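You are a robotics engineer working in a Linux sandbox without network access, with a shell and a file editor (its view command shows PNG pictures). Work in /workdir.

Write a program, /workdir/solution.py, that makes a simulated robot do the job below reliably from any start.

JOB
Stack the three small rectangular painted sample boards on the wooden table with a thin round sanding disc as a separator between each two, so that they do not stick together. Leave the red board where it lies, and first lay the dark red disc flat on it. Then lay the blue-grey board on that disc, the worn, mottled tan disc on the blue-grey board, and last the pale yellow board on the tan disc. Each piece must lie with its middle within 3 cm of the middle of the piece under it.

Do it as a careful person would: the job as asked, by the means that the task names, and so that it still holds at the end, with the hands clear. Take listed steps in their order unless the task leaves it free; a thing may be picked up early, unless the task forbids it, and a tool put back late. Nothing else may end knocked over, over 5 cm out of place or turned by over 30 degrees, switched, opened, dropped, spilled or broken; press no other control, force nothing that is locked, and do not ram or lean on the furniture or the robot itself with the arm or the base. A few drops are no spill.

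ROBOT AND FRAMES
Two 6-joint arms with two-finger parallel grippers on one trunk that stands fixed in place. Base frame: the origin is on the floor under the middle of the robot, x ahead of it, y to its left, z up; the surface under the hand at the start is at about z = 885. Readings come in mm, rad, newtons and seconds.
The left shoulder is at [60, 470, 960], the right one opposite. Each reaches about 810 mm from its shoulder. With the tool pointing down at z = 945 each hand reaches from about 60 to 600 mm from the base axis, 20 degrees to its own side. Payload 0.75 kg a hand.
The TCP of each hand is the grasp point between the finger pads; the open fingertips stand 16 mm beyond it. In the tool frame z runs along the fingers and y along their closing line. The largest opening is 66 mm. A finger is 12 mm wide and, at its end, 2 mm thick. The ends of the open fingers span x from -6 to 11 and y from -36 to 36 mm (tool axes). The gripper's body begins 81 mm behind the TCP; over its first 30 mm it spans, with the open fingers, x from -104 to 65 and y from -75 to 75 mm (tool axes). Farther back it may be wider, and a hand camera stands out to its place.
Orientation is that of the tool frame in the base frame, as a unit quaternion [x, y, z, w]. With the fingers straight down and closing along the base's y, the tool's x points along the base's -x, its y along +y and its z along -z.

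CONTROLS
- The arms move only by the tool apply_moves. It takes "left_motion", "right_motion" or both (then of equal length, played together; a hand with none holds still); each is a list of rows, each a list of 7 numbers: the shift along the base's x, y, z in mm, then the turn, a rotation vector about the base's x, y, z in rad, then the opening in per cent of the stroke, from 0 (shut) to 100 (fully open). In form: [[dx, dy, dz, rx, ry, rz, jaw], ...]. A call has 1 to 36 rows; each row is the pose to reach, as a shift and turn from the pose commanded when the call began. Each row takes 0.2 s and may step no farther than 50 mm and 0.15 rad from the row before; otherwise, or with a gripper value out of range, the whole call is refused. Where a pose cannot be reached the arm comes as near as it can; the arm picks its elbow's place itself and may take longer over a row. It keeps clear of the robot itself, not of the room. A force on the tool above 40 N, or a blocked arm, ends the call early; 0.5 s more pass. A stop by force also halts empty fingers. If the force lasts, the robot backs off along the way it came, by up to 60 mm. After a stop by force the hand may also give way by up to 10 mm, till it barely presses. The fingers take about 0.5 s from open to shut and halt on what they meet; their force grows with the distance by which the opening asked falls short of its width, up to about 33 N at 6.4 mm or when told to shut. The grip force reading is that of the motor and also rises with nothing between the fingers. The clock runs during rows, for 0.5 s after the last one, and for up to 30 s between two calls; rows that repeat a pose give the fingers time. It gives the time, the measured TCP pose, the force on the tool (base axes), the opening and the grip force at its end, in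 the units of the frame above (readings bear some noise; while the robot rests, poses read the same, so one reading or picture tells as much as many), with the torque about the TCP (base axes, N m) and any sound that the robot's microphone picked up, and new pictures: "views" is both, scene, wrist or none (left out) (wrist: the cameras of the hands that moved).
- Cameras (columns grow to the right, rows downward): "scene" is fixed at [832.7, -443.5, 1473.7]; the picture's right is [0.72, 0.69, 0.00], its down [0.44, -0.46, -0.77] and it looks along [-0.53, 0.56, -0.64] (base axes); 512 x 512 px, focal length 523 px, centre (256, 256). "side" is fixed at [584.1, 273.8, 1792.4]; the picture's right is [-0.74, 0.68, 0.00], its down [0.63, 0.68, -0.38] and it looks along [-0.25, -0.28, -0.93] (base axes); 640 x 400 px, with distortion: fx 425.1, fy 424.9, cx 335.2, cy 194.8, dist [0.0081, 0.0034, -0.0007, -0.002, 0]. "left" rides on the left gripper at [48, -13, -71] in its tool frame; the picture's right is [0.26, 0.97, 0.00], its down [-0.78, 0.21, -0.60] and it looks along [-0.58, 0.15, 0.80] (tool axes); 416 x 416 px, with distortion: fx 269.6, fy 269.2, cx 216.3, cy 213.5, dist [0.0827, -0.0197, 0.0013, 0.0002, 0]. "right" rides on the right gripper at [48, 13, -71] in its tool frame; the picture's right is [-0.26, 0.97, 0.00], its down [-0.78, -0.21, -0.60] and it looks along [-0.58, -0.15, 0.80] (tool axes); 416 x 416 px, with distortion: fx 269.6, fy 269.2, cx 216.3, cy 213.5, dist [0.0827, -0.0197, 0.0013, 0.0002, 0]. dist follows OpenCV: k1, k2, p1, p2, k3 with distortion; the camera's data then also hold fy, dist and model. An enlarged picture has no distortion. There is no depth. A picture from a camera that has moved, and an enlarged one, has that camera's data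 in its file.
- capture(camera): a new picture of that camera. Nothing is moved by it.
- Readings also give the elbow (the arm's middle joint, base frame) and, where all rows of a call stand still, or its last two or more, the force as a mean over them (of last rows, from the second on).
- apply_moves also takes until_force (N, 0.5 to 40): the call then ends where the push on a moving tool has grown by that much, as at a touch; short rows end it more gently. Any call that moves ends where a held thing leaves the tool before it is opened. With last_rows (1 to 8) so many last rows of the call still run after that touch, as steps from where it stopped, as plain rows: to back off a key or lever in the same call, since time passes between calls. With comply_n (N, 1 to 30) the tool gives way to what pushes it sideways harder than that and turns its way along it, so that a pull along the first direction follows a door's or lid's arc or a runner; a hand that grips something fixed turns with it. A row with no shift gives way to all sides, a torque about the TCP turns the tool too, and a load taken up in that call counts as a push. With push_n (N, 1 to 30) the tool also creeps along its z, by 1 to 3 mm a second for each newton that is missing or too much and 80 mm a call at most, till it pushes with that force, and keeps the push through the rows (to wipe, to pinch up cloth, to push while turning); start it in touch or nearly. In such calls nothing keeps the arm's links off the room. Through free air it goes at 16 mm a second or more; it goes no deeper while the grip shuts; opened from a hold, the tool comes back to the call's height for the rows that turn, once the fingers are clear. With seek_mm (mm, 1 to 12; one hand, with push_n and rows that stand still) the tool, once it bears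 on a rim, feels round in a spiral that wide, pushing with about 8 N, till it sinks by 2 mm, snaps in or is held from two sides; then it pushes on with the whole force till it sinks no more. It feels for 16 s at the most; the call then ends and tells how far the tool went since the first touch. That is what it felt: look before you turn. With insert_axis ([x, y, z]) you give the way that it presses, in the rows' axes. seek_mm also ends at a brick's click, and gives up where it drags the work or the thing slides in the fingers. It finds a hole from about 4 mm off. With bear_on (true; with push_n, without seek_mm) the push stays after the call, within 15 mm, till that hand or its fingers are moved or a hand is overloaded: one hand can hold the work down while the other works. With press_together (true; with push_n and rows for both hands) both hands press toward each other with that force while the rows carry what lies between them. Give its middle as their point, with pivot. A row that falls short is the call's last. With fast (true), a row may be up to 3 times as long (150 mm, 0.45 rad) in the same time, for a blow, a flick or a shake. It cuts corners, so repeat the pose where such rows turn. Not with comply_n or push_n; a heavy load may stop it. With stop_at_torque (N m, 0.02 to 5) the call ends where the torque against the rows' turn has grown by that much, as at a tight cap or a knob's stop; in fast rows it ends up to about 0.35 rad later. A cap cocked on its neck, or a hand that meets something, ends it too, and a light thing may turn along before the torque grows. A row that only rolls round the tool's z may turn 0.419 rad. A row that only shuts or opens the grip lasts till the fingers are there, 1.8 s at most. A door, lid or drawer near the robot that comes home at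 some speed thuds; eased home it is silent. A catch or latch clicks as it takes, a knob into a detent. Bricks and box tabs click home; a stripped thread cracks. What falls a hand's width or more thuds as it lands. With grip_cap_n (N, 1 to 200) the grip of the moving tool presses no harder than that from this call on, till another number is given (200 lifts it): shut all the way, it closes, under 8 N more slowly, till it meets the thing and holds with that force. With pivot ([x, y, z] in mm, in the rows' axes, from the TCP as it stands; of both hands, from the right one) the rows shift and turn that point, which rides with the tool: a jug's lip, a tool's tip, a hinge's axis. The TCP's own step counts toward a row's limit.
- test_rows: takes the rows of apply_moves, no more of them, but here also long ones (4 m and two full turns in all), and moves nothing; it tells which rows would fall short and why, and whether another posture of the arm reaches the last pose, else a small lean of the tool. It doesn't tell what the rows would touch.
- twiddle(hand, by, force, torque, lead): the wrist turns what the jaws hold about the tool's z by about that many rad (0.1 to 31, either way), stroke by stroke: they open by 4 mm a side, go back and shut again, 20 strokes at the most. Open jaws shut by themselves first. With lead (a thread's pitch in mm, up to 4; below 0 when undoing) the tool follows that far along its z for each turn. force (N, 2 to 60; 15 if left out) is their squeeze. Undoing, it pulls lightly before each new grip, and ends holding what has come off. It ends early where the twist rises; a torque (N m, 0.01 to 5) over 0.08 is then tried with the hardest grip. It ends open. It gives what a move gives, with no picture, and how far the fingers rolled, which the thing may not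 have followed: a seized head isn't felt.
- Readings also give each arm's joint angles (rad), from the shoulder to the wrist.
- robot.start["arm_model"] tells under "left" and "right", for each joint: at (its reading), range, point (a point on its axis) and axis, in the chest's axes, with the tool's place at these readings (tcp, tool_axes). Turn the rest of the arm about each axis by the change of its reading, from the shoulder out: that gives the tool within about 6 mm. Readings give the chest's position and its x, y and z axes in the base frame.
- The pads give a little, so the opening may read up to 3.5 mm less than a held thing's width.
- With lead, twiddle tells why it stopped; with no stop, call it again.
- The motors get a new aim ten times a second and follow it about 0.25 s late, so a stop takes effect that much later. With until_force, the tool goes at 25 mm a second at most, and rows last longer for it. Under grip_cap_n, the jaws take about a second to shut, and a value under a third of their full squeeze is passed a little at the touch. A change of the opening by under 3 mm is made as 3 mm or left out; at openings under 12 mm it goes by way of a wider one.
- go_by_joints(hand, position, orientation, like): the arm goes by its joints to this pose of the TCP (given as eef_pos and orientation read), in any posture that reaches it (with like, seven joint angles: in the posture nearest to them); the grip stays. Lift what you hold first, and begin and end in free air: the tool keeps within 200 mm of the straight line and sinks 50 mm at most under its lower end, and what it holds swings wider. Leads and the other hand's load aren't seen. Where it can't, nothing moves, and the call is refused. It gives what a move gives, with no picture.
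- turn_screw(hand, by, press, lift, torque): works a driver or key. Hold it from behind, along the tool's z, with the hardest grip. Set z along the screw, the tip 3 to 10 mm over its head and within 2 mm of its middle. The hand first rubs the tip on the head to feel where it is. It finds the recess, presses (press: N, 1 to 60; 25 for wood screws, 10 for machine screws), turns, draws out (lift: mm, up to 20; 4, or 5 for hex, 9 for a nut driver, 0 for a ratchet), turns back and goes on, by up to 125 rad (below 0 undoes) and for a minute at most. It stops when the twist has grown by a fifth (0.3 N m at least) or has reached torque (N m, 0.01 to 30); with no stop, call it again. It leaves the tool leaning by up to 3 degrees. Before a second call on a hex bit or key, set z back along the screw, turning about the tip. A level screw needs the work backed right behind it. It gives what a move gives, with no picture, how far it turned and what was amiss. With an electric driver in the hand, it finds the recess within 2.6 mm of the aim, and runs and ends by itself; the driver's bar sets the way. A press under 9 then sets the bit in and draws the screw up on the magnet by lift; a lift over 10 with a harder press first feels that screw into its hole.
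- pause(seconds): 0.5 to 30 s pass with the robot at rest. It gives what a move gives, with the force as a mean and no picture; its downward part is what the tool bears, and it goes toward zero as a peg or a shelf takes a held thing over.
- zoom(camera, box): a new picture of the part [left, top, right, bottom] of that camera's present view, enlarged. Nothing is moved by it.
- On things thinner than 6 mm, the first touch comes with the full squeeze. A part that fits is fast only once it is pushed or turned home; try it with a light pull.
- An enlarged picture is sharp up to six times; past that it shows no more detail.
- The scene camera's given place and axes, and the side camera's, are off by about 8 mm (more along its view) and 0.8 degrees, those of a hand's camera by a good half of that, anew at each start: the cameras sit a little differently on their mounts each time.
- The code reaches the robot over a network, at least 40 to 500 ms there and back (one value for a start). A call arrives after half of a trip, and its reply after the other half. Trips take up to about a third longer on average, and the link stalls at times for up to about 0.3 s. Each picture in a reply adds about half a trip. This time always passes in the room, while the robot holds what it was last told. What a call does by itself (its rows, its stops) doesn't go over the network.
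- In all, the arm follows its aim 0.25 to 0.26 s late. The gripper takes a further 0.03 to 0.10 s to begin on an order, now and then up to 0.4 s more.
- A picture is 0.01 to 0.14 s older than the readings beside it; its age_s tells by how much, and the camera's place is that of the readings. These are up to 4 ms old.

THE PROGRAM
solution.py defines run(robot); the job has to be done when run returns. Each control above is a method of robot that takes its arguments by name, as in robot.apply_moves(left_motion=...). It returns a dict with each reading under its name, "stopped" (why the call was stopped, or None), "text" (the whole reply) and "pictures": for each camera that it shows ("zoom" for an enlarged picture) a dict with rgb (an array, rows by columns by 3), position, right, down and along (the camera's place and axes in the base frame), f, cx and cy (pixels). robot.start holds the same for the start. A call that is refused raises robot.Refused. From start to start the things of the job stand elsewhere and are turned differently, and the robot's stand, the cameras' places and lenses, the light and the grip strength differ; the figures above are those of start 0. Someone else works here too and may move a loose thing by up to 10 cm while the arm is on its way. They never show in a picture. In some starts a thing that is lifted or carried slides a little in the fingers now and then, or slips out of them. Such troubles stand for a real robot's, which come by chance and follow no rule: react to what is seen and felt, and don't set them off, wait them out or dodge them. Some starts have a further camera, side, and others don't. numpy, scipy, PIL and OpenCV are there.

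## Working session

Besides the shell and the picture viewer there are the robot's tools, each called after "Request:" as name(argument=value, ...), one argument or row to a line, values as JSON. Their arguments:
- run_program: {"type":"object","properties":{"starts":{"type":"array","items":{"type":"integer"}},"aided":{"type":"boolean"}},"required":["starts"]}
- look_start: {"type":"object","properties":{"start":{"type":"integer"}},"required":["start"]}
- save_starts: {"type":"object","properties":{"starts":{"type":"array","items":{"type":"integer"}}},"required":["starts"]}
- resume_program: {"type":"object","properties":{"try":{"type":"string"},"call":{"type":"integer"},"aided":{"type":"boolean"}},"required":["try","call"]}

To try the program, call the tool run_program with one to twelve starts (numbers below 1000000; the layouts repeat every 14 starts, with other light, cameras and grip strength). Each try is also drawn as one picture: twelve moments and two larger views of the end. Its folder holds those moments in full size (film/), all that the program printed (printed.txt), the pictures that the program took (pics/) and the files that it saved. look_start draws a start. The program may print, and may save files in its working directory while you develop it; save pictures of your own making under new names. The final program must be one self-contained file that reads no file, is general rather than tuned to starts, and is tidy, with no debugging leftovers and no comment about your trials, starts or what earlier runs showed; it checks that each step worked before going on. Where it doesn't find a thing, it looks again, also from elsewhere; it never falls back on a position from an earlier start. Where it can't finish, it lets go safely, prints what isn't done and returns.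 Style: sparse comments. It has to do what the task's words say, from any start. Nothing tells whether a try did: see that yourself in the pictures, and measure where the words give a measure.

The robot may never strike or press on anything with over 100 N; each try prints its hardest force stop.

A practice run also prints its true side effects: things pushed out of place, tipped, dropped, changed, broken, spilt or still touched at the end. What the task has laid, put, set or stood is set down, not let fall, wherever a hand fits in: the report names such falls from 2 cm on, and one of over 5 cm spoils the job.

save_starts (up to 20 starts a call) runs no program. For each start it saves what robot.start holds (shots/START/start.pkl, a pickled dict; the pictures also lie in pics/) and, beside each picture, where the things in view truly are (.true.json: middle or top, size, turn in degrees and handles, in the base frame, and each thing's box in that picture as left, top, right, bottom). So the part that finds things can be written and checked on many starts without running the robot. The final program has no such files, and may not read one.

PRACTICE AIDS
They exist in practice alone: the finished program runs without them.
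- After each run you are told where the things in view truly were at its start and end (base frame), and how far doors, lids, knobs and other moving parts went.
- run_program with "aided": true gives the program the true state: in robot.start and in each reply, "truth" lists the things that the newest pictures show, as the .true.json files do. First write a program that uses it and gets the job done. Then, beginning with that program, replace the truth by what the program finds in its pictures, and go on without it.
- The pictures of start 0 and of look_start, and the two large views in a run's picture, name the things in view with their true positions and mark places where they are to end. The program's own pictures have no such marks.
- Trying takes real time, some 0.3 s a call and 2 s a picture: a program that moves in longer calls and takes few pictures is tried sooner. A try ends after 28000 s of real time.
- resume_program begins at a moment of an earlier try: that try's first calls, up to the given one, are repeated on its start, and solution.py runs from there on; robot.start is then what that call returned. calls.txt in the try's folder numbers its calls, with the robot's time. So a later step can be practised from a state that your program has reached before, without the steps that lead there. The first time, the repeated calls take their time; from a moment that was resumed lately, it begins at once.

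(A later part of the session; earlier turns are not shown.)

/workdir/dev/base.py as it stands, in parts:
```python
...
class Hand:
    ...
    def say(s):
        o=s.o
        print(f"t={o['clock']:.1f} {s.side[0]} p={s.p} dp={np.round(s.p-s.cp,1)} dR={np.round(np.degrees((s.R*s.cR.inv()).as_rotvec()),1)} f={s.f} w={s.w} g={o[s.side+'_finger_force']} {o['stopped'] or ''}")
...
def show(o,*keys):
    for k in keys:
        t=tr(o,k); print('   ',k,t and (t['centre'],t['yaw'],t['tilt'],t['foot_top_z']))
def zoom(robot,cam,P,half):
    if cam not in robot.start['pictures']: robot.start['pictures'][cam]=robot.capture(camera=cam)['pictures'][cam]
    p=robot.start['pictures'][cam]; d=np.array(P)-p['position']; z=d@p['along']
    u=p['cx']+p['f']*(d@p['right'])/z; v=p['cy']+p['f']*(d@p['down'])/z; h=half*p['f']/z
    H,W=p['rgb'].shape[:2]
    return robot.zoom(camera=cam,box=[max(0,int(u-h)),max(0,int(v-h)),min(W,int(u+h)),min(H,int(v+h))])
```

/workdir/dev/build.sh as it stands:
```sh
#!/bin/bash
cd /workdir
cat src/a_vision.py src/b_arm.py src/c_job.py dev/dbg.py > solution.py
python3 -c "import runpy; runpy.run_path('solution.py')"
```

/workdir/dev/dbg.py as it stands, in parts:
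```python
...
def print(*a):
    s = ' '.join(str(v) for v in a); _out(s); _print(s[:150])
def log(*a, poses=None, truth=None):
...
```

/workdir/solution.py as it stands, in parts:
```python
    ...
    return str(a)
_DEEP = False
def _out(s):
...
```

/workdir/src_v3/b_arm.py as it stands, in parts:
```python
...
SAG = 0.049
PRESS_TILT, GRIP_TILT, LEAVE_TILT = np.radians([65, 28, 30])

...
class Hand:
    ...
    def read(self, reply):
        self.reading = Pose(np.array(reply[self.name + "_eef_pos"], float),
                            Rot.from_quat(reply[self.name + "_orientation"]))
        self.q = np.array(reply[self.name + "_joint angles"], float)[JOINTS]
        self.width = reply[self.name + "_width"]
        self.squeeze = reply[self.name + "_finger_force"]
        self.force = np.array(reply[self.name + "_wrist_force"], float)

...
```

View /workdir/view/a.png

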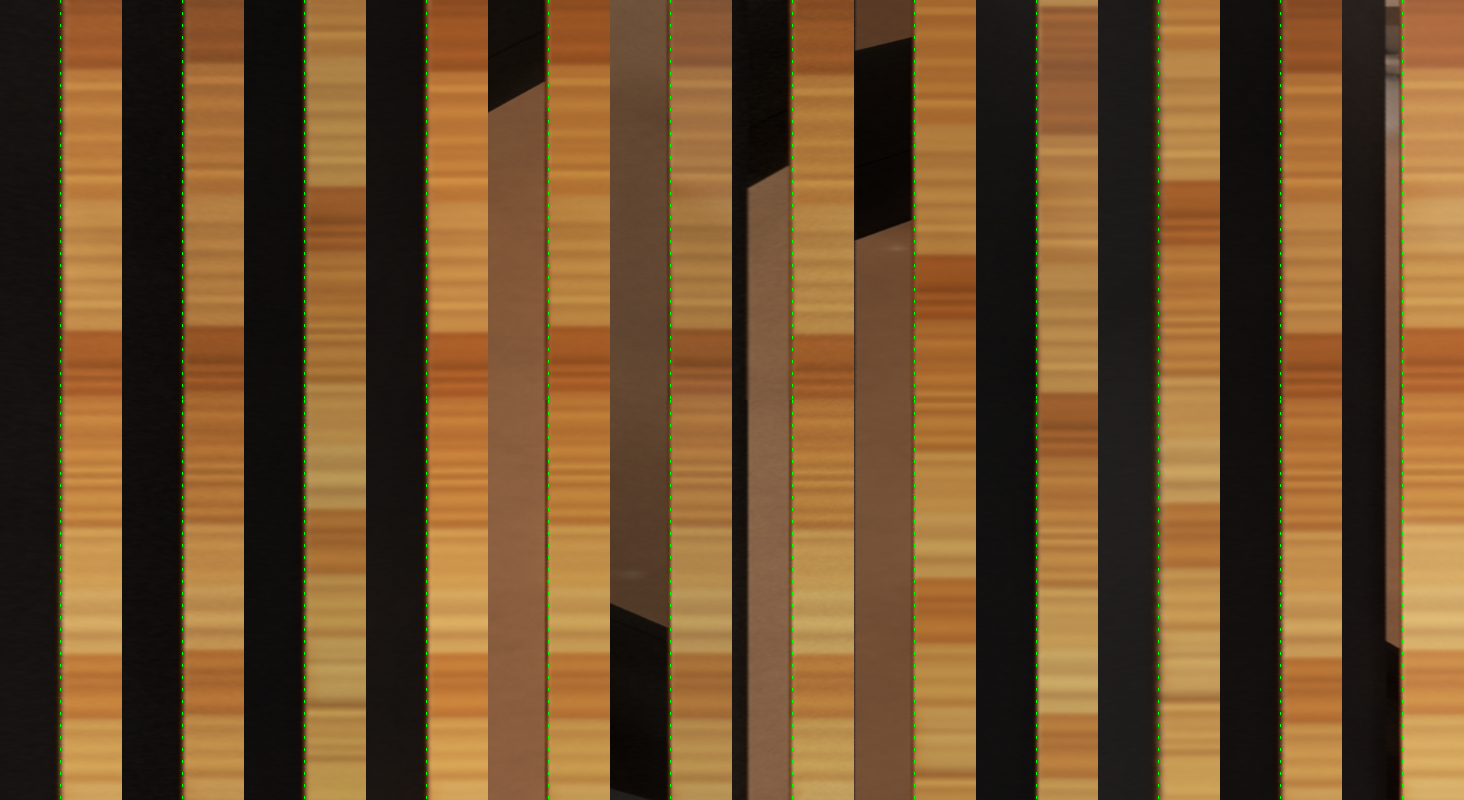

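```bash
cd /workdir; dev/build.sh; cat > dev/score.py <<'EOF'
import sys,re,glob,numpy as np
for d in sorted(glob.glob(f'/workdir/runs/{sys.argv[1]}_*')):
    L=open(d+'/log.txt').read() if glob.glob(d+'/log.txt') else ''
    laid=re.findall(r'laid (\[.*?\]|None)',L)
    print(d.split('/')[-1], ' '.join(re.sub(r'\s+',' ',x) for x in laid), 'strokes',L.count(' stroke '),'edge',re.findall(r'at edge (\d+)',L))
EOF
python3 -c "print([ (s, s%14) for s in [280001,350002,420003,490004,560005,630006,700008,770009,840010,910011,980012,210013]])"
```

```text
[(280001, 1), (350002, 2), (420003, 3), (490004, 4), (560005, 5), (630006, 6), (700008, 8), (770009, 9), (840010, 10), (910011, 11), (980012, 12), (210013, 13)]
```

Request:
run_program(
  starts=[280001,350002,420003,490004,560005,630006,700008,770009,840010,910011,980012,210013],
)

```text
start 280001: the program ran to its end; ended at 285 s after 202 calls; force stops 0; side effects: none; picture: runs/021_start280001/film.png
truly, at the start (base frame, mm): new sanding disc middle [425.0, 206.0, 886.0], turned -76.0 degrees; brick sample board middle [489.0, 42.0, 888.0], turned 62.0 degrees; slate sample board middle [625.0, 167.0, 888.0], turned 90.0 degrees; used sanding disc middle [440.0, -120.0, 886.0], turned 90.0 degrees; straw sample board middle [599.0, -175.0, 888.0], turned 90.0 degrees
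truly, at the end (base frame, mm): new sanding disc middle [487.0, 41.0, 892.0], turned -77.0 degrees; brick sample board middle [489.0, 42.0, 888.0], turned 62.0 degrees; slate sample board middle [486.0, 39.0, 896.0], turned 90.0 degrees; used sanding disc middle [484.0, 39.0, 900.0], turned 91.0 degrees; straw sample board middle [487.0, 37.0, 904.0], turned 90.0 degrees
While at the blue-grey board: the blue-grey board does not overhang enough.
While at the pale yellow board: the pale yellow board does not overhang enough.
All five pieces are stacked.

start 350002: the program ran to its end; ended at 484 s after 360 calls; force stops 0; side effects: none; picture: runs/021_start350002/film.png
truly, at the start (base frame, mm): new sanding disc middle [392.0, 242.0, 886.0], turned -133.0 degrees; brick sample board middle [426.0, 36.0, 888.0], turned 105.0 degrees; slate sample board middle [572.0, 242.0, 888.0], turned 90.0 degrees; used sanding disc middle [390.0, -120.0, 886.0], turned 90.0 degrees; straw sample board middle [528.0, -91.0, 888.0], turned 90.0 degrees
truly, at the end (base frame, mm): new sanding disc middle [421.0, 37.0, 892.0], turned -133.0 degrees; brick sample board middle [426.0, 36.0, 888.0], turned 105.0 degrees; slate sample board middle [419.0, 39.0, 896.0], turned 91.0 degrees; used sanding disc middle [413.0, 38.0, 900.0], turned 82.0 degrees; straw sample board middle [414.0, 38.0, 904.0], turned 91.0 degrees
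While at the tan disc: the blue-grey board is not in sight.
While at the tan disc: the blue-grey board is not in sight.
While at the tan disc: the blue-grey board is not in sight.
While at the tan disc: the blue-grey board is not in sight.
While at the tan disc: the blue-grey board is not in sight.
All five pieces are stacked.

start 420003: the program ran to its end; ended at 272 s after 169 calls; force stops 0; side effects: none; picture: runs/021_start420003/film.png
truly, at the start (base frame, mm): new sanding disc middle [383.0, 120.0, 886.0], turned 96.0 degrees; brick sample board middle [428.0, -22.0, 888.0], turned 73.0 degrees; slate sample board middle [574.0, 112.0, 888.0], turned 90.0 degrees; used sanding disc middle [390.0, -220.0, 886.0], turned 90.0 degrees; straw sample board middle [517.0, -202.0, 888.0], turned 90.0 degrees
truly, at the end (base frame, mm): new sanding disc middle [424.0, -22.0, 892.0], turned 98.0 degrees; brick sample board middle [428.0, -22.0, 888.0], turned 72.0 degrees; slate sample board middle [422.0, -24.0, 896.0], turned 91.0 degrees; used sanding disc middle [413.0, -24.0, 900.0], turned 90.0 degrees; straw sample board middle [411.0, -26.0, 904.0], turned 90.0 degrees
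All five pieces are stacked.

start 490004: the program ran to its end; ended at 281 s after 165 calls; force stops 0; side effects: none; picture: runs/021_start490004/film.png
truly, at the start (base frame, mm): new sanding disc middle [390.0, 220.0, 886.0], turned 90.0 degrees; brick sample board middle [413.0, 47.0, 888.0], turned 16.0 degrees; slate sample board middle [535.0, 195.0, 888.0], turned 90.0 degrees; used sanding disc middle [390.0, -120.0, 886.0], turned 90.0 degrees; straw sample board middle [562.0, -178.0, 888.0], turned 90.0 degrees
truly, at the end (base frame, mm): new sanding disc middle [419.0, 48.0, 892.0], turned 93.0 degrees; brick sample board middle [413.0, 47.0, 888.0], turned 16.0 degrees; slate sample board middle [424.0, 49.0, 896.0], turned 90.0 degrees; used sanding disc middle [426.0, 49.0, 900.0], turned 90.0 degrees; straw sample board middle [439.0, 47.0, 904.0], turned 89.0 degrees
All five pieces are stacked.

start 560005: the program ran to its end; ended at 268 s after 184 calls; force stops 0; side effects: none; picture: runs/021_start560005/film.png
truly, at the start (base frame, mm): new sanding disc middle [459.0, 181.0, 886.0], turned 176.0 degrees; brick sample board middle [488.0, 37.0, 888.0], turned 75.0 degrees; slate sample board middle [619.0, 180.0, 888.0], turned 90.0 degrees; used sanding disc middle [440.0, -120.0, 886.0], turned 90.0 degrees; straw sample board middle [568.0, -150.0, 888.0], turned 90.0 degrees
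truly, at the end (base frame, mm): new sanding disc middle [489.0, 38.0, 892.0], turned 176.0 degrees; brick sample board middle [488.0, 37.0, 888.0], turned 75.0 degrees; slate sample board middle [483.0, 38.0, 896.0], turned 91.0 degrees; used sanding disc middle [484.0, 39.0, 900.0], turned 89.0 degrees; straw sample board middle [487.0, 38.0, 904.0], turned 90.0 degrees
All five pieces are stacked.

start 630006: the program ran to its end; ended at 249 s after 169 calls; force stops 0; side effects: none; picture: runs/021_start630006/film.png
truly, at the start (base frame, mm): new sanding disc middle [445.0, 236.0, 886.0], turned -121.0 degrees; brick sample board middle [484.0, 69.0, 888.0], turned 103.0 degrees; slate sample board middle [603.0, 208.0, 888.0], turned 90.0 degrees; used sanding disc middle [440.0, -120.0, 886.0], turned 90.0 degrees; straw sample board middle [595.0, -184.0, 888.0], turned 90.0 degrees
truly, at the end (base frame, mm): new sanding disc middle [483.0, 69.0, 892.0], turned -120.0 degrees; brick sample board middle [484.0, 69.0, 888.0], turned 103.0 degrees; slate sample board middle [482.0, 69.0, 896.0], turned 92.0 degrees; used sanding disc middle [479.0, 67.0, 900.0], turned 91.0 degrees; straw sample board middle [484.0, 64.0, 904.0], turned 91.0 degrees
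All five pieces are stacked.

start 700008: the program ran to its end; ended at 278 s after 194 calls; force stops 0; side effects: none; picture: runs/021_start700008/film.png
truly, at the start (base frame, mm): new sanding disc middle [412.0, 225.0, 886.0], turned 83.0 degrees; brick sample board middle [447.0, 43.0, 888.0], turned -11.0 degrees; slate sample board middle [574.0, 234.0, 888.0], turned 90.0 degrees; used sanding disc middle [390.0, -120.0, 886.0], turned 90.0 degrees; straw sample board middle [543.0, -92.0, 888.0], turned 90.0 degrees
truly, at the end (base frame, mm): new sanding disc middle [452.0, 43.0, 892.0], turned 80.0 degrees; brick sample board middle [447.0, 43.0, 888.0], turned -10.0 degrees; slate sample board middle [454.0, 42.0, 896.0], turned 91.0 degrees; used sanding disc middle [450.0, 43.0, 900.0], turned 88.0 degrees; straw sample board middle [452.0, 43.0, 904.0], turned 86.0 degrees
While at the tan disc: the right camera does not show the tan disc.
All five pieces are stacked.

start 770009: the program ran to its end; ended at 281 s after 182 calls; force stops 0; side effects: none; picture: runs/021_start770009/film.png
truly, at the start (base frame, mm): new sanding disc middle [446.0, 183.0, 886.0], turned -27.0 degrees; brick sample board middle [485.0, 34.0, 888.0], turned -104.0 degrees; slate sample board middle [630.0, 149.0, 888.0], turned 90.0 degrees; used sanding disc middle [440.0, -170.0, 886.0], turned 90.0 degrees; straw sample board middle [574.0, -194.0, 888.0], turned 90.0 degrees
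truly, at the end (base frame, mm): new sanding disc middle [479.0, 33.0, 892.0], turned -27.0 degrees; brick sample board middle [485.0, 34.0, 888.0], turned -104.0 degrees; slate sample board middle [478.0, 33.0, 896.0], turned 90.0 degrees; used sanding disc middle [474.0, 33.0, 900.0], turned 90.0 degrees; straw sample board middle [477.0, 33.0, 904.0], turned 88.0 degrees
All five pieces are stacked.

start 840010: the program ran to its end; ended at 288 s after 167 calls; force stops 0; side effects: none; picture: runs/021_start840010/film.png
truly, at the start (base frame, mm): new sanding disc middle [380.0, 327.0, 886.0], turned -104.0 degrees; brick sample board middle [415.0, 81.0, 888.0], turned -160.0 degrees; slate sample board middle [533.0, 290.0, 888.0], turned 90.0 degrees; used sanding disc middle [390.0, -70.0, 886.0], turned 90.0 degrees; straw sample board middle [540.0, -115.0, 888.0], turned 90.0 degrees
truly, at the end (base frame, mm): new sanding disc middle [421.0, 80.0, 892.0], turned -100.0 degrees; brick sample board middle [415.0, 81.0, 888.0], turned -160.0 degrees; slate sample board middle [427.0, 84.0, 896.0], turned 90.0 degrees; used sanding disc middle [427.0, 84.0, 900.0], turned 92.0 degrees; straw sample board middle [431.0, 82.0, 904.0], turned 88.0 degrees
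All five pieces are stacked.

start 910011: the program ran to its end; ended at 266 s after 200 calls; force stops 0; side effects: none; picture: runs/021_start910011/film.png
truly, at the start (base frame, mm): new sanding disc middle [390.0, 111.0, 886.0], turned 76.0 degrees; brick sample board middle [431.0, -59.0, 888.0], turned 40.0 degrees; slate sample board middle [553.0, 130.0, 888.0], turned 90.0 degrees; used sanding disc middle [390.0, -220.0, 886.0], turned 90.0 degrees; straw sample board middle [576.0, -250.0, 888.0], turned 90.0 degrees
truly, at the end (base frame, mm): new sanding disc middle [439.0, -57.0, 892.0], turned 78.0 degrees; brick sample board middle [431.0, -59.0, 888.0], turned 40.0 degrees; slate sample board middle [438.0, -55.0, 896.0], turned 91.0 degrees; used sanding disc middle [443.0, -55.0, 900.0], turned 93.0 degrees; straw sample board middle [456.0, -56.0, 903.0], turned 89.0 degrees
All five pieces are stacked.

start 980012: the program ran to its end; ended at 309 s after 185 calls; force stops 0; side effects: none; picture: runs/021_start980012/film.png
truly, at the start (base frame, mm): new sanding disc middle [406.0, 240.0, 886.0], turned 97.0 degrees; brick sample board middle [429.0, 38.0, 888.0], turned -81.0 degrees; slate sample board middle [554.0, 212.0, 888.0], turned 90.0 degrees; used sanding disc middle [390.0, -120.0, 886.0], turned 90.0 degrees; straw sample board middle [574.0, -146.0, 888.0], turned 90.0 degrees
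truly, at the end (base frame, mm): new sanding disc middle [430.0, 40.0, 892.0], turned 100.0 degrees; brick sample board middle [429.0, 38.0, 888.0], turned -81.0 degrees; slate sample board middle [429.0, 43.0, 896.0], turned 92.0 degrees; used sanding disc middle [428.0, 42.0, 900.0], turned 91.0 degrees; straw sample board middle [427.0, 43.0, 904.0], turned 91.0 degrees
All five pieces are stacked.

start 210013: the program ran to its end; ended at 370 s after 244 calls; force stops 0; side effects: chip was pushed out of place; picture: runs/021_start210013/film.png
truly, at the start (base frame, mm): new sanding disc middle [369.0, 310.0, 886.0], turned 15.0 degrees; brick sample board middle [420.0, 105.0, 888.0], turned -102.0 degrees; slate sample board middle [526.0, 343.0, 888.0], turned 90.0 degrees; used sanding disc middle [390.0, -20.0, 886.0], turned 90.0 degrees; straw sample board middle [530.0, -7.0, 888.0], turned 90.0 degrees
truly, at the end (base frame, mm): new sanding disc middle [329.0, 256.0, 892.0], turned 28.0 degrees; brick sample board middle [304.0, 259.0, 888.0], turned -90.0 degrees; slate sample board middle [526.0, 343.0, 888.0], turned 90.0 degrees; used sanding disc middle [390.0, -20.0, 886.0], turned 90.0 degrees; straw sample board middle [530.0, -7.0, 888.0], turned 90.0 degrees
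While at the dark red disc: the red board is not in sight.
While at the dark red disc: the red board is not in sight.
Stopped: the red board is not in sight. Not stacked: dark red disc, blue-grey board, tan disc, pale yellow board.
```

```bash
cd /workdir; grep -v -E "press|drag \[" runs/021_start210013/log.txt | cut -c1-190 | head -90
```

```text
[3 11s]    find red board 0.72 0.83
[3 11s]    find dark red disc 0.95 1.00
[3 11s]    find blue-grey board 0.91 0.80
[3 11s]    find tan disc 0.95 0.97
[3 11s]    find pale yellow board 0.94 1.00
[4 11s] height red board 3.29 0.95
[5 11s] height dark red disc -0.77 1.00
[6 11s] height blue-grey board 4.80 1.00
[7 11s] height tan disc 0.68 1.00
[8 11s] height pale yellow board 2.29 1.00
[8 11s]    find red board 0.72 0.83
[8 11s]    find dark red disc 0.95 1.00
[8 11s]    find blue-grey board 0.91 0.69
[8 11s]    find tan disc 0.95 0.92
[8 11s]    find pale yellow board 0.94 1.00
[8 11s] start fit [11.6 -6.5  0.3] [-2.   1.9  0.6] (0.56 1.00 0.61)
[8 11s] start fit [22.4 -9.7 -1.1] [-0.3  1.5 -0.4] (0.82 0.79)
[8 11s] shift [17.  -8.1  2.3]
[11 11s] edge 247.70 20.00 248.07 19.11
[12 11s]    find dark red disc 0.95 1.00
[12 11s]    find blue-grey board 0.91 0.70
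[12 11s]    find tan disc 0.95 0.93
[12 11s]    find pale yellow board 0.94 1.00
[12 11s]    find red board 0.71 0.82
[13 11s]    find dark red disc 0.96 0.48
[13 11s] review new=[376.1 310.1 886. ] slate=[540.1 339.5 888. ] used=[390.1 -20.9 886. ] straw=[535.6  -9.8 888. ] brick=[425.2 104.5 888. ]
[13 11s] stroke [14.  0.  0.] ([273.9 255.  887. ])
[15 24s]    find dark red disc 0.95 0.49
[15 24s] hover [-0.4  0.6 51.2] new=[376.1 310.1 886. ]
[25 36s]    find dark red disc 0.89 0.57
[25 36s] dragged [299.1 253.5 887. ] new=[302.  253.1 886. ]
[29 42s]    find dark red disc 0.96 0.58
[29 42s] at edge 21.39 new=[274.3 252.9 886. ]
[30 42s] wrist [ 4.9 -3.8  3.3] [-0.3 -1.2 -3.9] (0.83 0.81)
[34 50s] lifted
[35 53s] shut 1.10 23.90 (0.00 19.10) depth 33.00
[37 55s] held [4.  2.2 2.2] [-0.7  0.7  0.7] (0.92) 1.10 23.40 new=[322.2 253.1 938.7] tilt 29
[39 58s]    find red board 0.72 0.71
[39 58s] target brick=[425.3 104.1 888. ]
[41 60s] held [-1.4 -1.2  0.5] [-0.3  0.3  0.3] (0.92) 1.10 23.60 new=[416.3 102.9 936.9] tilt 29
[43 63s] down -0.00 [-0.4  1.3 -0.1]
[44 66s] opened depth 30.60
[44 66s] lower by [ 15.7   1.  -11.1]
[45 68s] low [-1.7 -1.4 -1.3]
[46 71s] back [-44.1  -0.7  -1.6]
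[49 76s]    find dark red disc 0.83 0.75
[49 76s]    find blue-grey board 0.91 0.68
[49 76s]    find tan disc 0.94 0.95
[49 76s]    find pale yellow board 0.94 1.00
[50 76s]    find dark red disc 0.93 0.71
[50 76s] laid [-34.1   4.5   2. ] new=[391.2 108.6 892. ]
[50 76s] stroke [14.  0.  0.] ([336.8 112.  887. ] [271.7 135.  887. ])
[52 82s]    find dark red disc 0.90 0.52
[52 82s] hover [ 1.4  2.5 54. ] new=[385.1 112.  886. ]
[61 92s]    find dark red disc 0.84 0.33
[61 92s] dragged [293.5 133.9 887. ] new=[293.2 133.7 886. ]
[65 99s]    find dark red disc 0.82 0.21
[65 99s] at edge 20.53 new=[271.2 134.2 886. ]
[66 99s] wrist [-5.2 -7.8  8.2] [0.5 4.9 2.5] (0.88 0.36)
[71 108s] lifted
[72 110s] shut 1.10 23.70 (0.00 19.00) depth 33.00
[74 112s] held [15.1 -7.3  1.3] [ 0.6 -4.8 -0.6] (0.94) 1.10 24.00 new=[327.1 125.5 939.5] tilt 23
[77 114s]    find red board 0.45 0.42
[77 114s] target brick=None
While at the dark red disc: the red board is not in sight.
[80 120s] down -0.00 [0.3 0.2 0.1]
[81 123s] opened depth 19.62
[81 123s] lower by [ 15.  -8. -16.]
[82 125s] low [-0.3  0.3  1.5]
[83 127s] back [-30.8  -0.7   1.2]
[86 132s]    find dark red disc 0.87 1.00
[86 132s]    find blue-grey board 0.91 0.66
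[86 132s]    find tan disc 0.94 0.89
[86 132s]    find pale yellow board 0.94 1.00
[86 132s]    find red board 0.71 0.69
[87 132s]    find dark red disc 0.94 0.43
[87 132s] review new=[343.3 236.6 886. ] slate=[540.2 339.5 888. ] used=[389.9 -21.  886. ] straw=[535.5  -9.8 888. ] brick=[358.5 121.9 888. ]
[87 132s] stroke [ 63.2 -36.5  -2. ] ([304.3 259.1 887. ])
[89 136s]    find dark red disc 0.94 0.41
[89 136s] hover [-98.3  56.6  78. ] new=[343.2 236.6 886. ]
[90 136s] wrist [8.3 1.3 2.3] [ 0.9 -1.  -3.3] (0.86 0.26)
[99 148s]    find dark red disc 0.87 0.06
[99 148s] dragged [328.5 252.9 887. ] new=[331.1 242.9 886. ]
[103 155s]    find dark red disc 0.94 0.96
[103 155s]    find blue-grey board 0.91 0.71
[103 155s]    find tan disc 0.94 0.91
[103 155s]    find pale yellow board 0.94 1.00
[103 155s]    find red board 0.72 0.73
[104 155s]    find dark red disc 0.96 0.56
[104 155s] review new=[310.8 251.1 886. ] slate=[540.2 339.4 888. ] used=[390.2 -21.  886. ] straw=[535.6  -9.8 888. ] brick=[358.9 121.8 888. ]
```

View /workdir/runs/021_start210013/film.png

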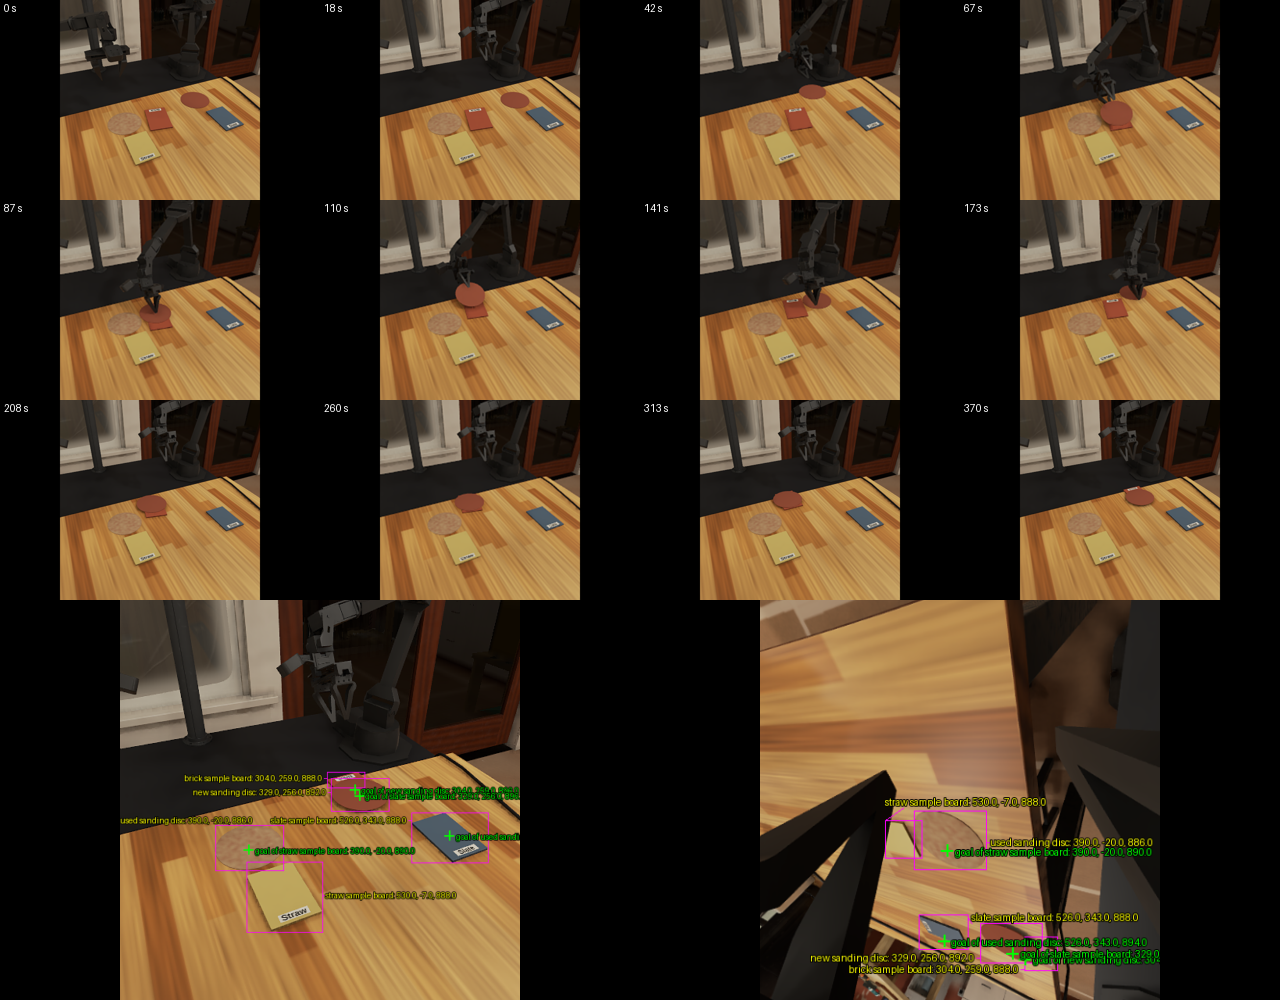

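```bash
cd /workdir; sed -n 40,50p runs/021_start210013/calls.txt; cat dev/base.py > solution.py; cat >> solution.py <<'EOF'

def run(robot):
    P=[385,105,905]
    r=zoom(robot,'scene',P,110); show(r,'new','brick')
    robot.capture(camera='left')
    h=Hand(robot,'left'); h.say()
EOF
```

```text
40 60.4 s apply_moves
41 60.6 s zoom
42 61.9 s apply_moves
43 63.4 s apply_moves
44 66.5 s apply_moves
45 68.1 s apply_moves
46 71.0 s apply_moves
47 73.0 s apply_moves
48 75.9 s apply_moves
49 76.1 s capture
50 77.9 s zoom
```

Request:
resume_program(
  try="021_start210013",
  call=43,
  aided=true,
)

```text
start 210013: the program ran to its end; ended at 64 s after 3 calls; force stops 0; side effects: disc new is still touched; disc new doesn't lie flat; picture: runs/022_start210013/film.png
truly, at the start (base frame, mm): new sanding disc middle [369.0, 310.0, 886.0], turned 15.0 degrees; brick sample board middle [420.0, 105.0, 888.0], turned -102.0 degrees; slate sample board middle [526.0, 343.0, 888.0], turned 90.0 degrees; used sanding disc middle [390.0, -20.0, 886.0], turned 90.0 degrees; straw sample board middle [530.0, -7.0, 888.0], turned 90.0 degrees
truly, at the end (base frame, mm): new sanding disc middle [410.0, 107.0, 920.0], turned 16.0 degrees; brick sample board middle [420.0, 105.0, 888.0], turned -102.0 degrees; slate sample board middle [526.0, 343.0, 888.0], turned 90.0 degrees; used sanding disc middle [390.0, -20.0, 886.0], turned 90.0 degrees; straw sample board middle [530.0, -7.0, 888.0], turned 90.0 degrees
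    new ([410.0, 107.0, 920.0], 16.0, 26, [884.0, 955.0])
    brick ([420.0, 105.0, 888.0], -102.0, 0, [885.0, 891.0])
t=63.4 l p=[368.  104.6 936.7] dp=[0. 0. 0.] dR=[0. 0. 0.] f=[ 0.4 -2.3  7. ] w=1.1 g=23.9
```

Request:
resume_program(
  try="021_start210013",
  call=44,
  aided=true,
)

```text
start 210013: the program ran to its end; ended at 68 s after 3 calls; force stops 0; side effects: disc new is still touched; disc new doesn't lie flat; picture: runs/023_start210013/film.png
truly, at the start (base frame, mm): new sanding disc middle [369.0, 310.0, 886.0], turned 15.0 degrees; brick sample board middle [420.0, 105.0, 888.0], turned -102.0 degrees; slate sample board middle [526.0, 343.0, 888.0], turned 90.0 degrees; used sanding disc middle [390.0, -20.0, 886.0], turned 90.0 degrees; straw sample board middle [530.0, -7.0, 888.0], turned 90.0 degrees
truly, at the end (base frame, mm): new sanding disc middle [405.0, 107.0, 905.0], turned 15.0 degrees; brick sample board middle [420.0, 105.0, 888.0], turned -102.0 degrees; slate sample board middle [526.0, 343.0, 888.0], turned 90.0 degrees; used sanding disc middle [390.0, -20.0, 886.0], turned 90.0 degrees; straw sample board middle [530.0, -7.0, 888.0], turned 90.0 degrees
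    new ([405.0, 107.0, 905.0], 15.0, 12, [888.0, 923.0])
    brick ([420.0, 105.0, 888.0], -102.0, 0, [885.0, 891.0])
t=66.5 l p=[368.1 104.5 936.8] dp=[0. 0. 0.] dR=[0. 0. 0.] f=[-0.4  3.3  0.6] w=59.0 g=0.0
```

Request:
resume_program(
  try="021_start210013",
  call=45,
  aided=true,
)

```text
start 210013: the program ran to its end; ended at 69 s after 3 calls; force stops 0; side effects: disc new is still touched; disc new doesn't lie flat; picture: runs/024_start210013/film.png
truly, at the start (base frame, mm): new sanding disc middle [369.0, 310.0, 886.0], turned 15.0 degrees; brick sample board middle [420.0, 105.0, 888.0], turned -102.0 degrees; slate sample board middle [526.0, 343.0, 888.0], turned 90.0 degrees; used sanding disc middle [390.0, -20.0, 886.0], turned 90.0 degrees; straw sample board middle [530.0, -7.0, 888.0], turned 90.0 degrees
truly, at the end (base frame, mm): new sanding disc middle [420.0, 106.0, 900.0], turned 14.0 degrees; brick sample board middle [420.0, 105.0, 888.0], turned -102.0 degrees; slate sample board middle [526.0, 343.0, 888.0], turned 90.0 degrees; used sanding disc middle [390.0, -20.0, 886.0], turned 90.0 degrees; straw sample board middle [530.0, -7.0, 888.0], turned 90.0 degrees
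    new ([420.0, 106.0, 900.0], 14.0, 7, [888.0, 911.0])
    brick ([420.0, 105.0, 888.0], -102.0, 0, [885.0, 891.0])
t=68.1 l p=[381.9 104.1 924.6] dp=[0. 0. 0.] dR=[0. 0. 0.] f=[-5.8 12.1  3. ] w=59.0 g=0.0
```

Request:
resume_program(
  try="021_start210013",
  call=46,
  aided=true,
)

```text
start 210013: the program ran to its end; ended at 72 s after 3 calls; force stops 0; side effects: disc new is still touched; picture: runs/025_start210013/film.png
truly, at the start (base frame, mm): new sanding disc middle [369.0, 310.0, 886.0], turned 15.0 degrees; brick sample board middle [420.0, 105.0, 888.0], turned -102.0 degrees; slate sample board middle [526.0, 343.0, 888.0], turned 90.0 degrees; used sanding disc middle [390.0, -20.0, 886.0], turned 90.0 degrees; straw sample board middle [530.0, -7.0, 888.0], turned 90.0 degrees
truly, at the end (base frame, mm): new sanding disc middle [392.0, 107.0, 897.0], turned 14.0 degrees; brick sample board middle [419.0, 105.0, 888.0], turned -102.0 degrees; slate sample board middle [526.0, 343.0, 888.0], turned 90.0 degrees; used sanding disc middle [390.0, -20.0, 886.0], turned 90.0 degrees; straw sample board middle [530.0, -7.0, 888.0], turned 90.0 degrees
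    new ([392.0, 107.0, 897.0], 14.0, 4, [890.0, 903.0])
    brick ([419.0, 105.0, 888.0], -102.0, 0, [885.0, 891.0])
t=71.0 l p=[339.7 104.9 924.4] dp=[0. 0. 0.] dR=[0. 0. 0.] f=[  6.4 -14.6  -6.8] w=59.0 g=0.0
```

```bash
cd /workdir; grep -v -E "press|drag \[" runs/021_start350002/log.txt | cut -c1-160 | sed -n '/used sanding/,$p;60,125p' | head -70; sed -i 's/np.radians(\[65, 28, 30\])/np.radians([65, 28, 46])/' src/b_arm.py; dev/build.sh; sed -i 's/^_DEEP = False/_DEEP = True/' solution.py
```

```text
[76 98s] wrist [-9.3 -1.1 -5.6] [0.3 2.  1.1] (0.92 0.97)
[80 105s] lifted
[81 107s] shut 5.10 24.80 (0.00 19.40) depth 33.00
[83 109s] held [ 5.2 -0.3  2.3] [0.8 0.9 0.1] (0.89) 5.10 24.80 slate=[309.9 183.4 940.6] tilt 29
[85 111s]    find dark red disc 0.53 0.49
[86 111s]    find dark red disc 0.52 0.59
[86 111s] target new=[426.4  40.  892. ]
[88 113s] held [ 4.1 -0.8 -1.4] [-0.2  0.  -0.9] (0.91) 5.10 24.70 slate=[423.7  38.7 938.3] tilt 28
[93 118s] down -0.00 [-0.3  0.  -1.8]
[94 121s] opened depth 29.70
[94 121s] lower by [ 15.2  -0.  -10. ]
[95 122s] low [ 0.3  4.5 -4. ]
[96 125s] back [-43.2  -3.3   3.1]
[99 130s]    find blue-grey board 0.88 0.88
[99 130s]    find tan disc 0.89 0.99
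[99 130s]    find pale yellow board 0.93 0.99
[100 130s]    find blue-grey board 0.89 0.65
[100 130s] laid [-2.4  0.2  6. ] slate=[424.   40.3 896. ]
[100 130s] stroke [14.  0.  0.] ([ 278.4 -165.   887. ])
[102 135s]    find tan disc 0.86 0.65
[102 135s] hover [-0.1 -0.4 53.7] used=[ 396.9 -117.3  886. ]
[111 144s]    find tan disc 0.83 0.66
[111 144s] dragged [ 301.7 -164.2  887. ] used=[ 306.4 -163.2  886. ]
[115 150s]    find tan disc 0.92 0.78
[115 150s] at edge 23.10 used=[ 280.5 -165.1  886. ]
[116 150s] wrist [ 7.8 -9.2 -4.4] [ 1.7  1.6 -2.8] (0.90 1.00)
[120 156s] lifted
[121 159s] shut 0.90 25.00 (0.00 18.10) depth 33.00
[123 160s] held [ 0.1 -4.8 -2.9] [ 1.1  0.8 -1.1] (0.91) 0.90 24.70 used=[ 320.2 -166.8  935.8] tilt 29
[125 164s]    find blue-grey board 0.55 0.44
[126 164s]    find blue-grey board 0.55 0.47
[126 164s] target slate=None
While at the tan disc: the blue-grey board is not in sight.
[130 170s] down 0.00 [-0.9  1.1 -1.1]
[131 173s] opened depth 31.69
[131 173s] lower by [16.2 -5.2 -7.3]
[132 174s] low [0.9 0.3 0.4]
[133 177s] back [-46.5  -0.4   1.4]
[136 181s]    find tan disc 0.89 0.82
[136 181s]    find pale yellow board 0.92 0.99
[136 181s]    find blue-grey board 0.88 0.85
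[137 181s]    find tan disc 0.91 0.61
[137 181s] review new=[426.1  40.2 892. ] slate=[423.7  40.5 896. ] used=[325.7 -80.1 886. ] straw=[535.3 -86.5 888. ] brick=[431.5  39.3 888. ]
[137 181s] stroke [65.  33.3 -2. ] ([ 277.1 -105.   887. ])
[139 186s]    find tan disc 0.91 0.70
[139 186s] hover [-99.1 -52.6  78.6] used=[325.9 -79.9 886. ]
[140 186s] wrist [ 2.  -1.9 -1.1] [ 0.9  2.2 -2.5] (0.90 0.71)
[149 195s]    find tan disc 0.72 0.02
[149 195s] dragged [ 297.7 -100.6  887. ] used=[300.6 -90.9 886. ]
[153 201s]    find tan disc 0.92 0.70
[153 201s] at edge 24.38 used=[280.3 -94.3 886. ]
[154 201s] wrist [  7.2 -11.1  -5.1] [ 1.7  1.7 -2.8] (0.84 0.96)
[158 208s] lifted
[159 210s] shut 0.90 25.00 (0.00 19.60) depth 33.00
[161 211s] held [-0.3 -2.4 -1.3] [ 1.1  1.  -1. ] (0.91) 0.90 25.10 used=[320.5 -94.3 934.6] tilt 29
[163 214s]    find blue-grey board 0.55 0.46
[164 214s]    find blue-grey board 0.55 0.48
[164 214s] target slate=None
While at the tan disc: the blue-grey board is not in sight.
[169 222s] down 0.00 [-0.2 -0.4 -0.6]
[170 224s] opened depth 32.71
[170 224s] lower by [16.1 -2.3 -8.1]
[171 225s] low [ 0.5 -1.8  0.9]
[172 228s] back [-46.8  -0.4  -1.4]
[175 233s]    find tan disc 0.89 0.89
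[175 233s]    find pale yellow board 0.92 0.99
```

Request:
run_program(
  starts=[210013,490004,910011,2002],
  aided=true,
)

```text
start 210013: the program ran to its end; ended at 301 s after 207 calls; force stops 0; side effects: none; picture: runs/026_start210013/film.png
truly, at the start (base frame, mm): new sanding disc middle [369.0, 310.0, 886.0], turned 15.0 degrees; brick sample board middle [420.0, 105.0, 888.0], turned -102.0 degrees; slate sample board middle [526.0, 343.0, 888.0], turned 90.0 degrees; used sanding disc middle [390.0, -20.0, 886.0], turned 90.0 degrees; straw sample board middle [530.0, -7.0, 888.0], turned 90.0 degrees
truly, at the end (base frame, mm): new sanding disc middle [411.0, 105.0, 892.0], turned 12.0 degrees; brick sample board middle [420.0, 105.0, 888.0], turned -102.0 degrees; slate sample board middle [421.0, 105.0, 896.0], turned 91.0 degrees; used sanding disc middle [414.0, 103.0, 900.0], turned 103.0 degrees; straw sample board middle [413.0, 102.0, 904.0], turned 100.0 degrees
All five pieces are stacked.

start 490004: the program ran to its end; ended at 383 s after 245 calls; force stops 0; side effects: none; picture: runs/026_start490004/film.png
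truly, at the start (base frame, mm): new sanding disc middle [390.0, 220.0, 886.0], turned 90.0 degrees; brick sample board middle [413.0, 47.0, 888.0], turned 16.0 degrees; slate sample board middle [535.0, 195.0, 888.0], turned 90.0 degrees; used sanding disc middle [390.0, -120.0, 886.0], turned 90.0 degrees; straw sample board middle [562.0, -178.0, 888.0], turned 90.0 degrees
truly, at the end (base frame, mm): new sanding disc middle [419.0, 48.0, 892.0], turned 93.0 degrees; brick sample board middle [414.0, 47.0, 888.0], turned 16.0 degrees; slate sample board middle [433.0, 51.0, 896.0], turned 92.0 degrees; used sanding disc middle [439.0, 84.0, 899.0], turned 92.0 degrees; straw sample board middle [462.0, 91.0, 903.0], turned 89.0 degrees
All five pieces are stacked.

start 910011: the program ran to its end; ended at 273 s after 223 calls; force stops 0; side effects: none; picture: runs/026_start910011/film.png
truly, at the start (base frame, mm): new sanding disc middle [390.0, 111.0, 886.0], turned 76.0 degrees; brick sample board middle [431.0, -59.0, 888.0], turned 40.0 degrees; slate sample board middle [553.0, 130.0, 888.0], turned 90.0 degrees; used sanding disc middle [390.0, -220.0, 886.0], turned 90.0 degrees; straw sample board middle [576.0, -250.0, 888.0], turned 90.0 degrees
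truly, at the end (base frame, mm): new sanding disc middle [445.0, -60.0, 892.0], turned 78.0 degrees; brick sample board middle [431.0, -59.0, 888.0], turned 40.0 degrees; slate sample board middle [449.0, -59.0, 896.0], turned 90.0 degrees; used sanding disc middle [455.0, -60.0, 900.0], turned 94.0 degrees; straw sample board middle [477.0, -62.0, 904.0], turned 92.0 degrees
All five pieces are stacked.

start 2002: the program ran to its end; ended at 300 s after 191 calls; force stops 0; side effects: none; picture: runs/026_start2002/film.png
truly, at the start (base frame, mm): new sanding disc middle [383.0, 225.0, 886.0], turned 127.0 degrees; brick sample board middle [448.0, 45.0, 888.0], turned 110.0 degrees; slate sample board middle [557.0, 254.0, 888.0], turned 90.0 degrees; used sanding disc middle [390.0, -120.0, 886.0], turned 90.0 degrees; straw sample board middle [554.0, -136.0, 888.0], turned 90.0 degrees
truly, at the end (base frame, mm): new sanding disc middle [443.0, 41.0, 892.0], turned 133.0 degrees; brick sample board middle [448.0, 45.0, 888.0], turned 110.0 degrees; slate sample board middle [442.0, 39.0, 896.0], turned 90.0 degrees; used sanding disc middle [444.0, 41.0, 900.0], turned 88.0 degrees; straw sample board middle [442.0, 42.0, 904.0], turned 88.0 degrees
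All five pieces are stacked.
```

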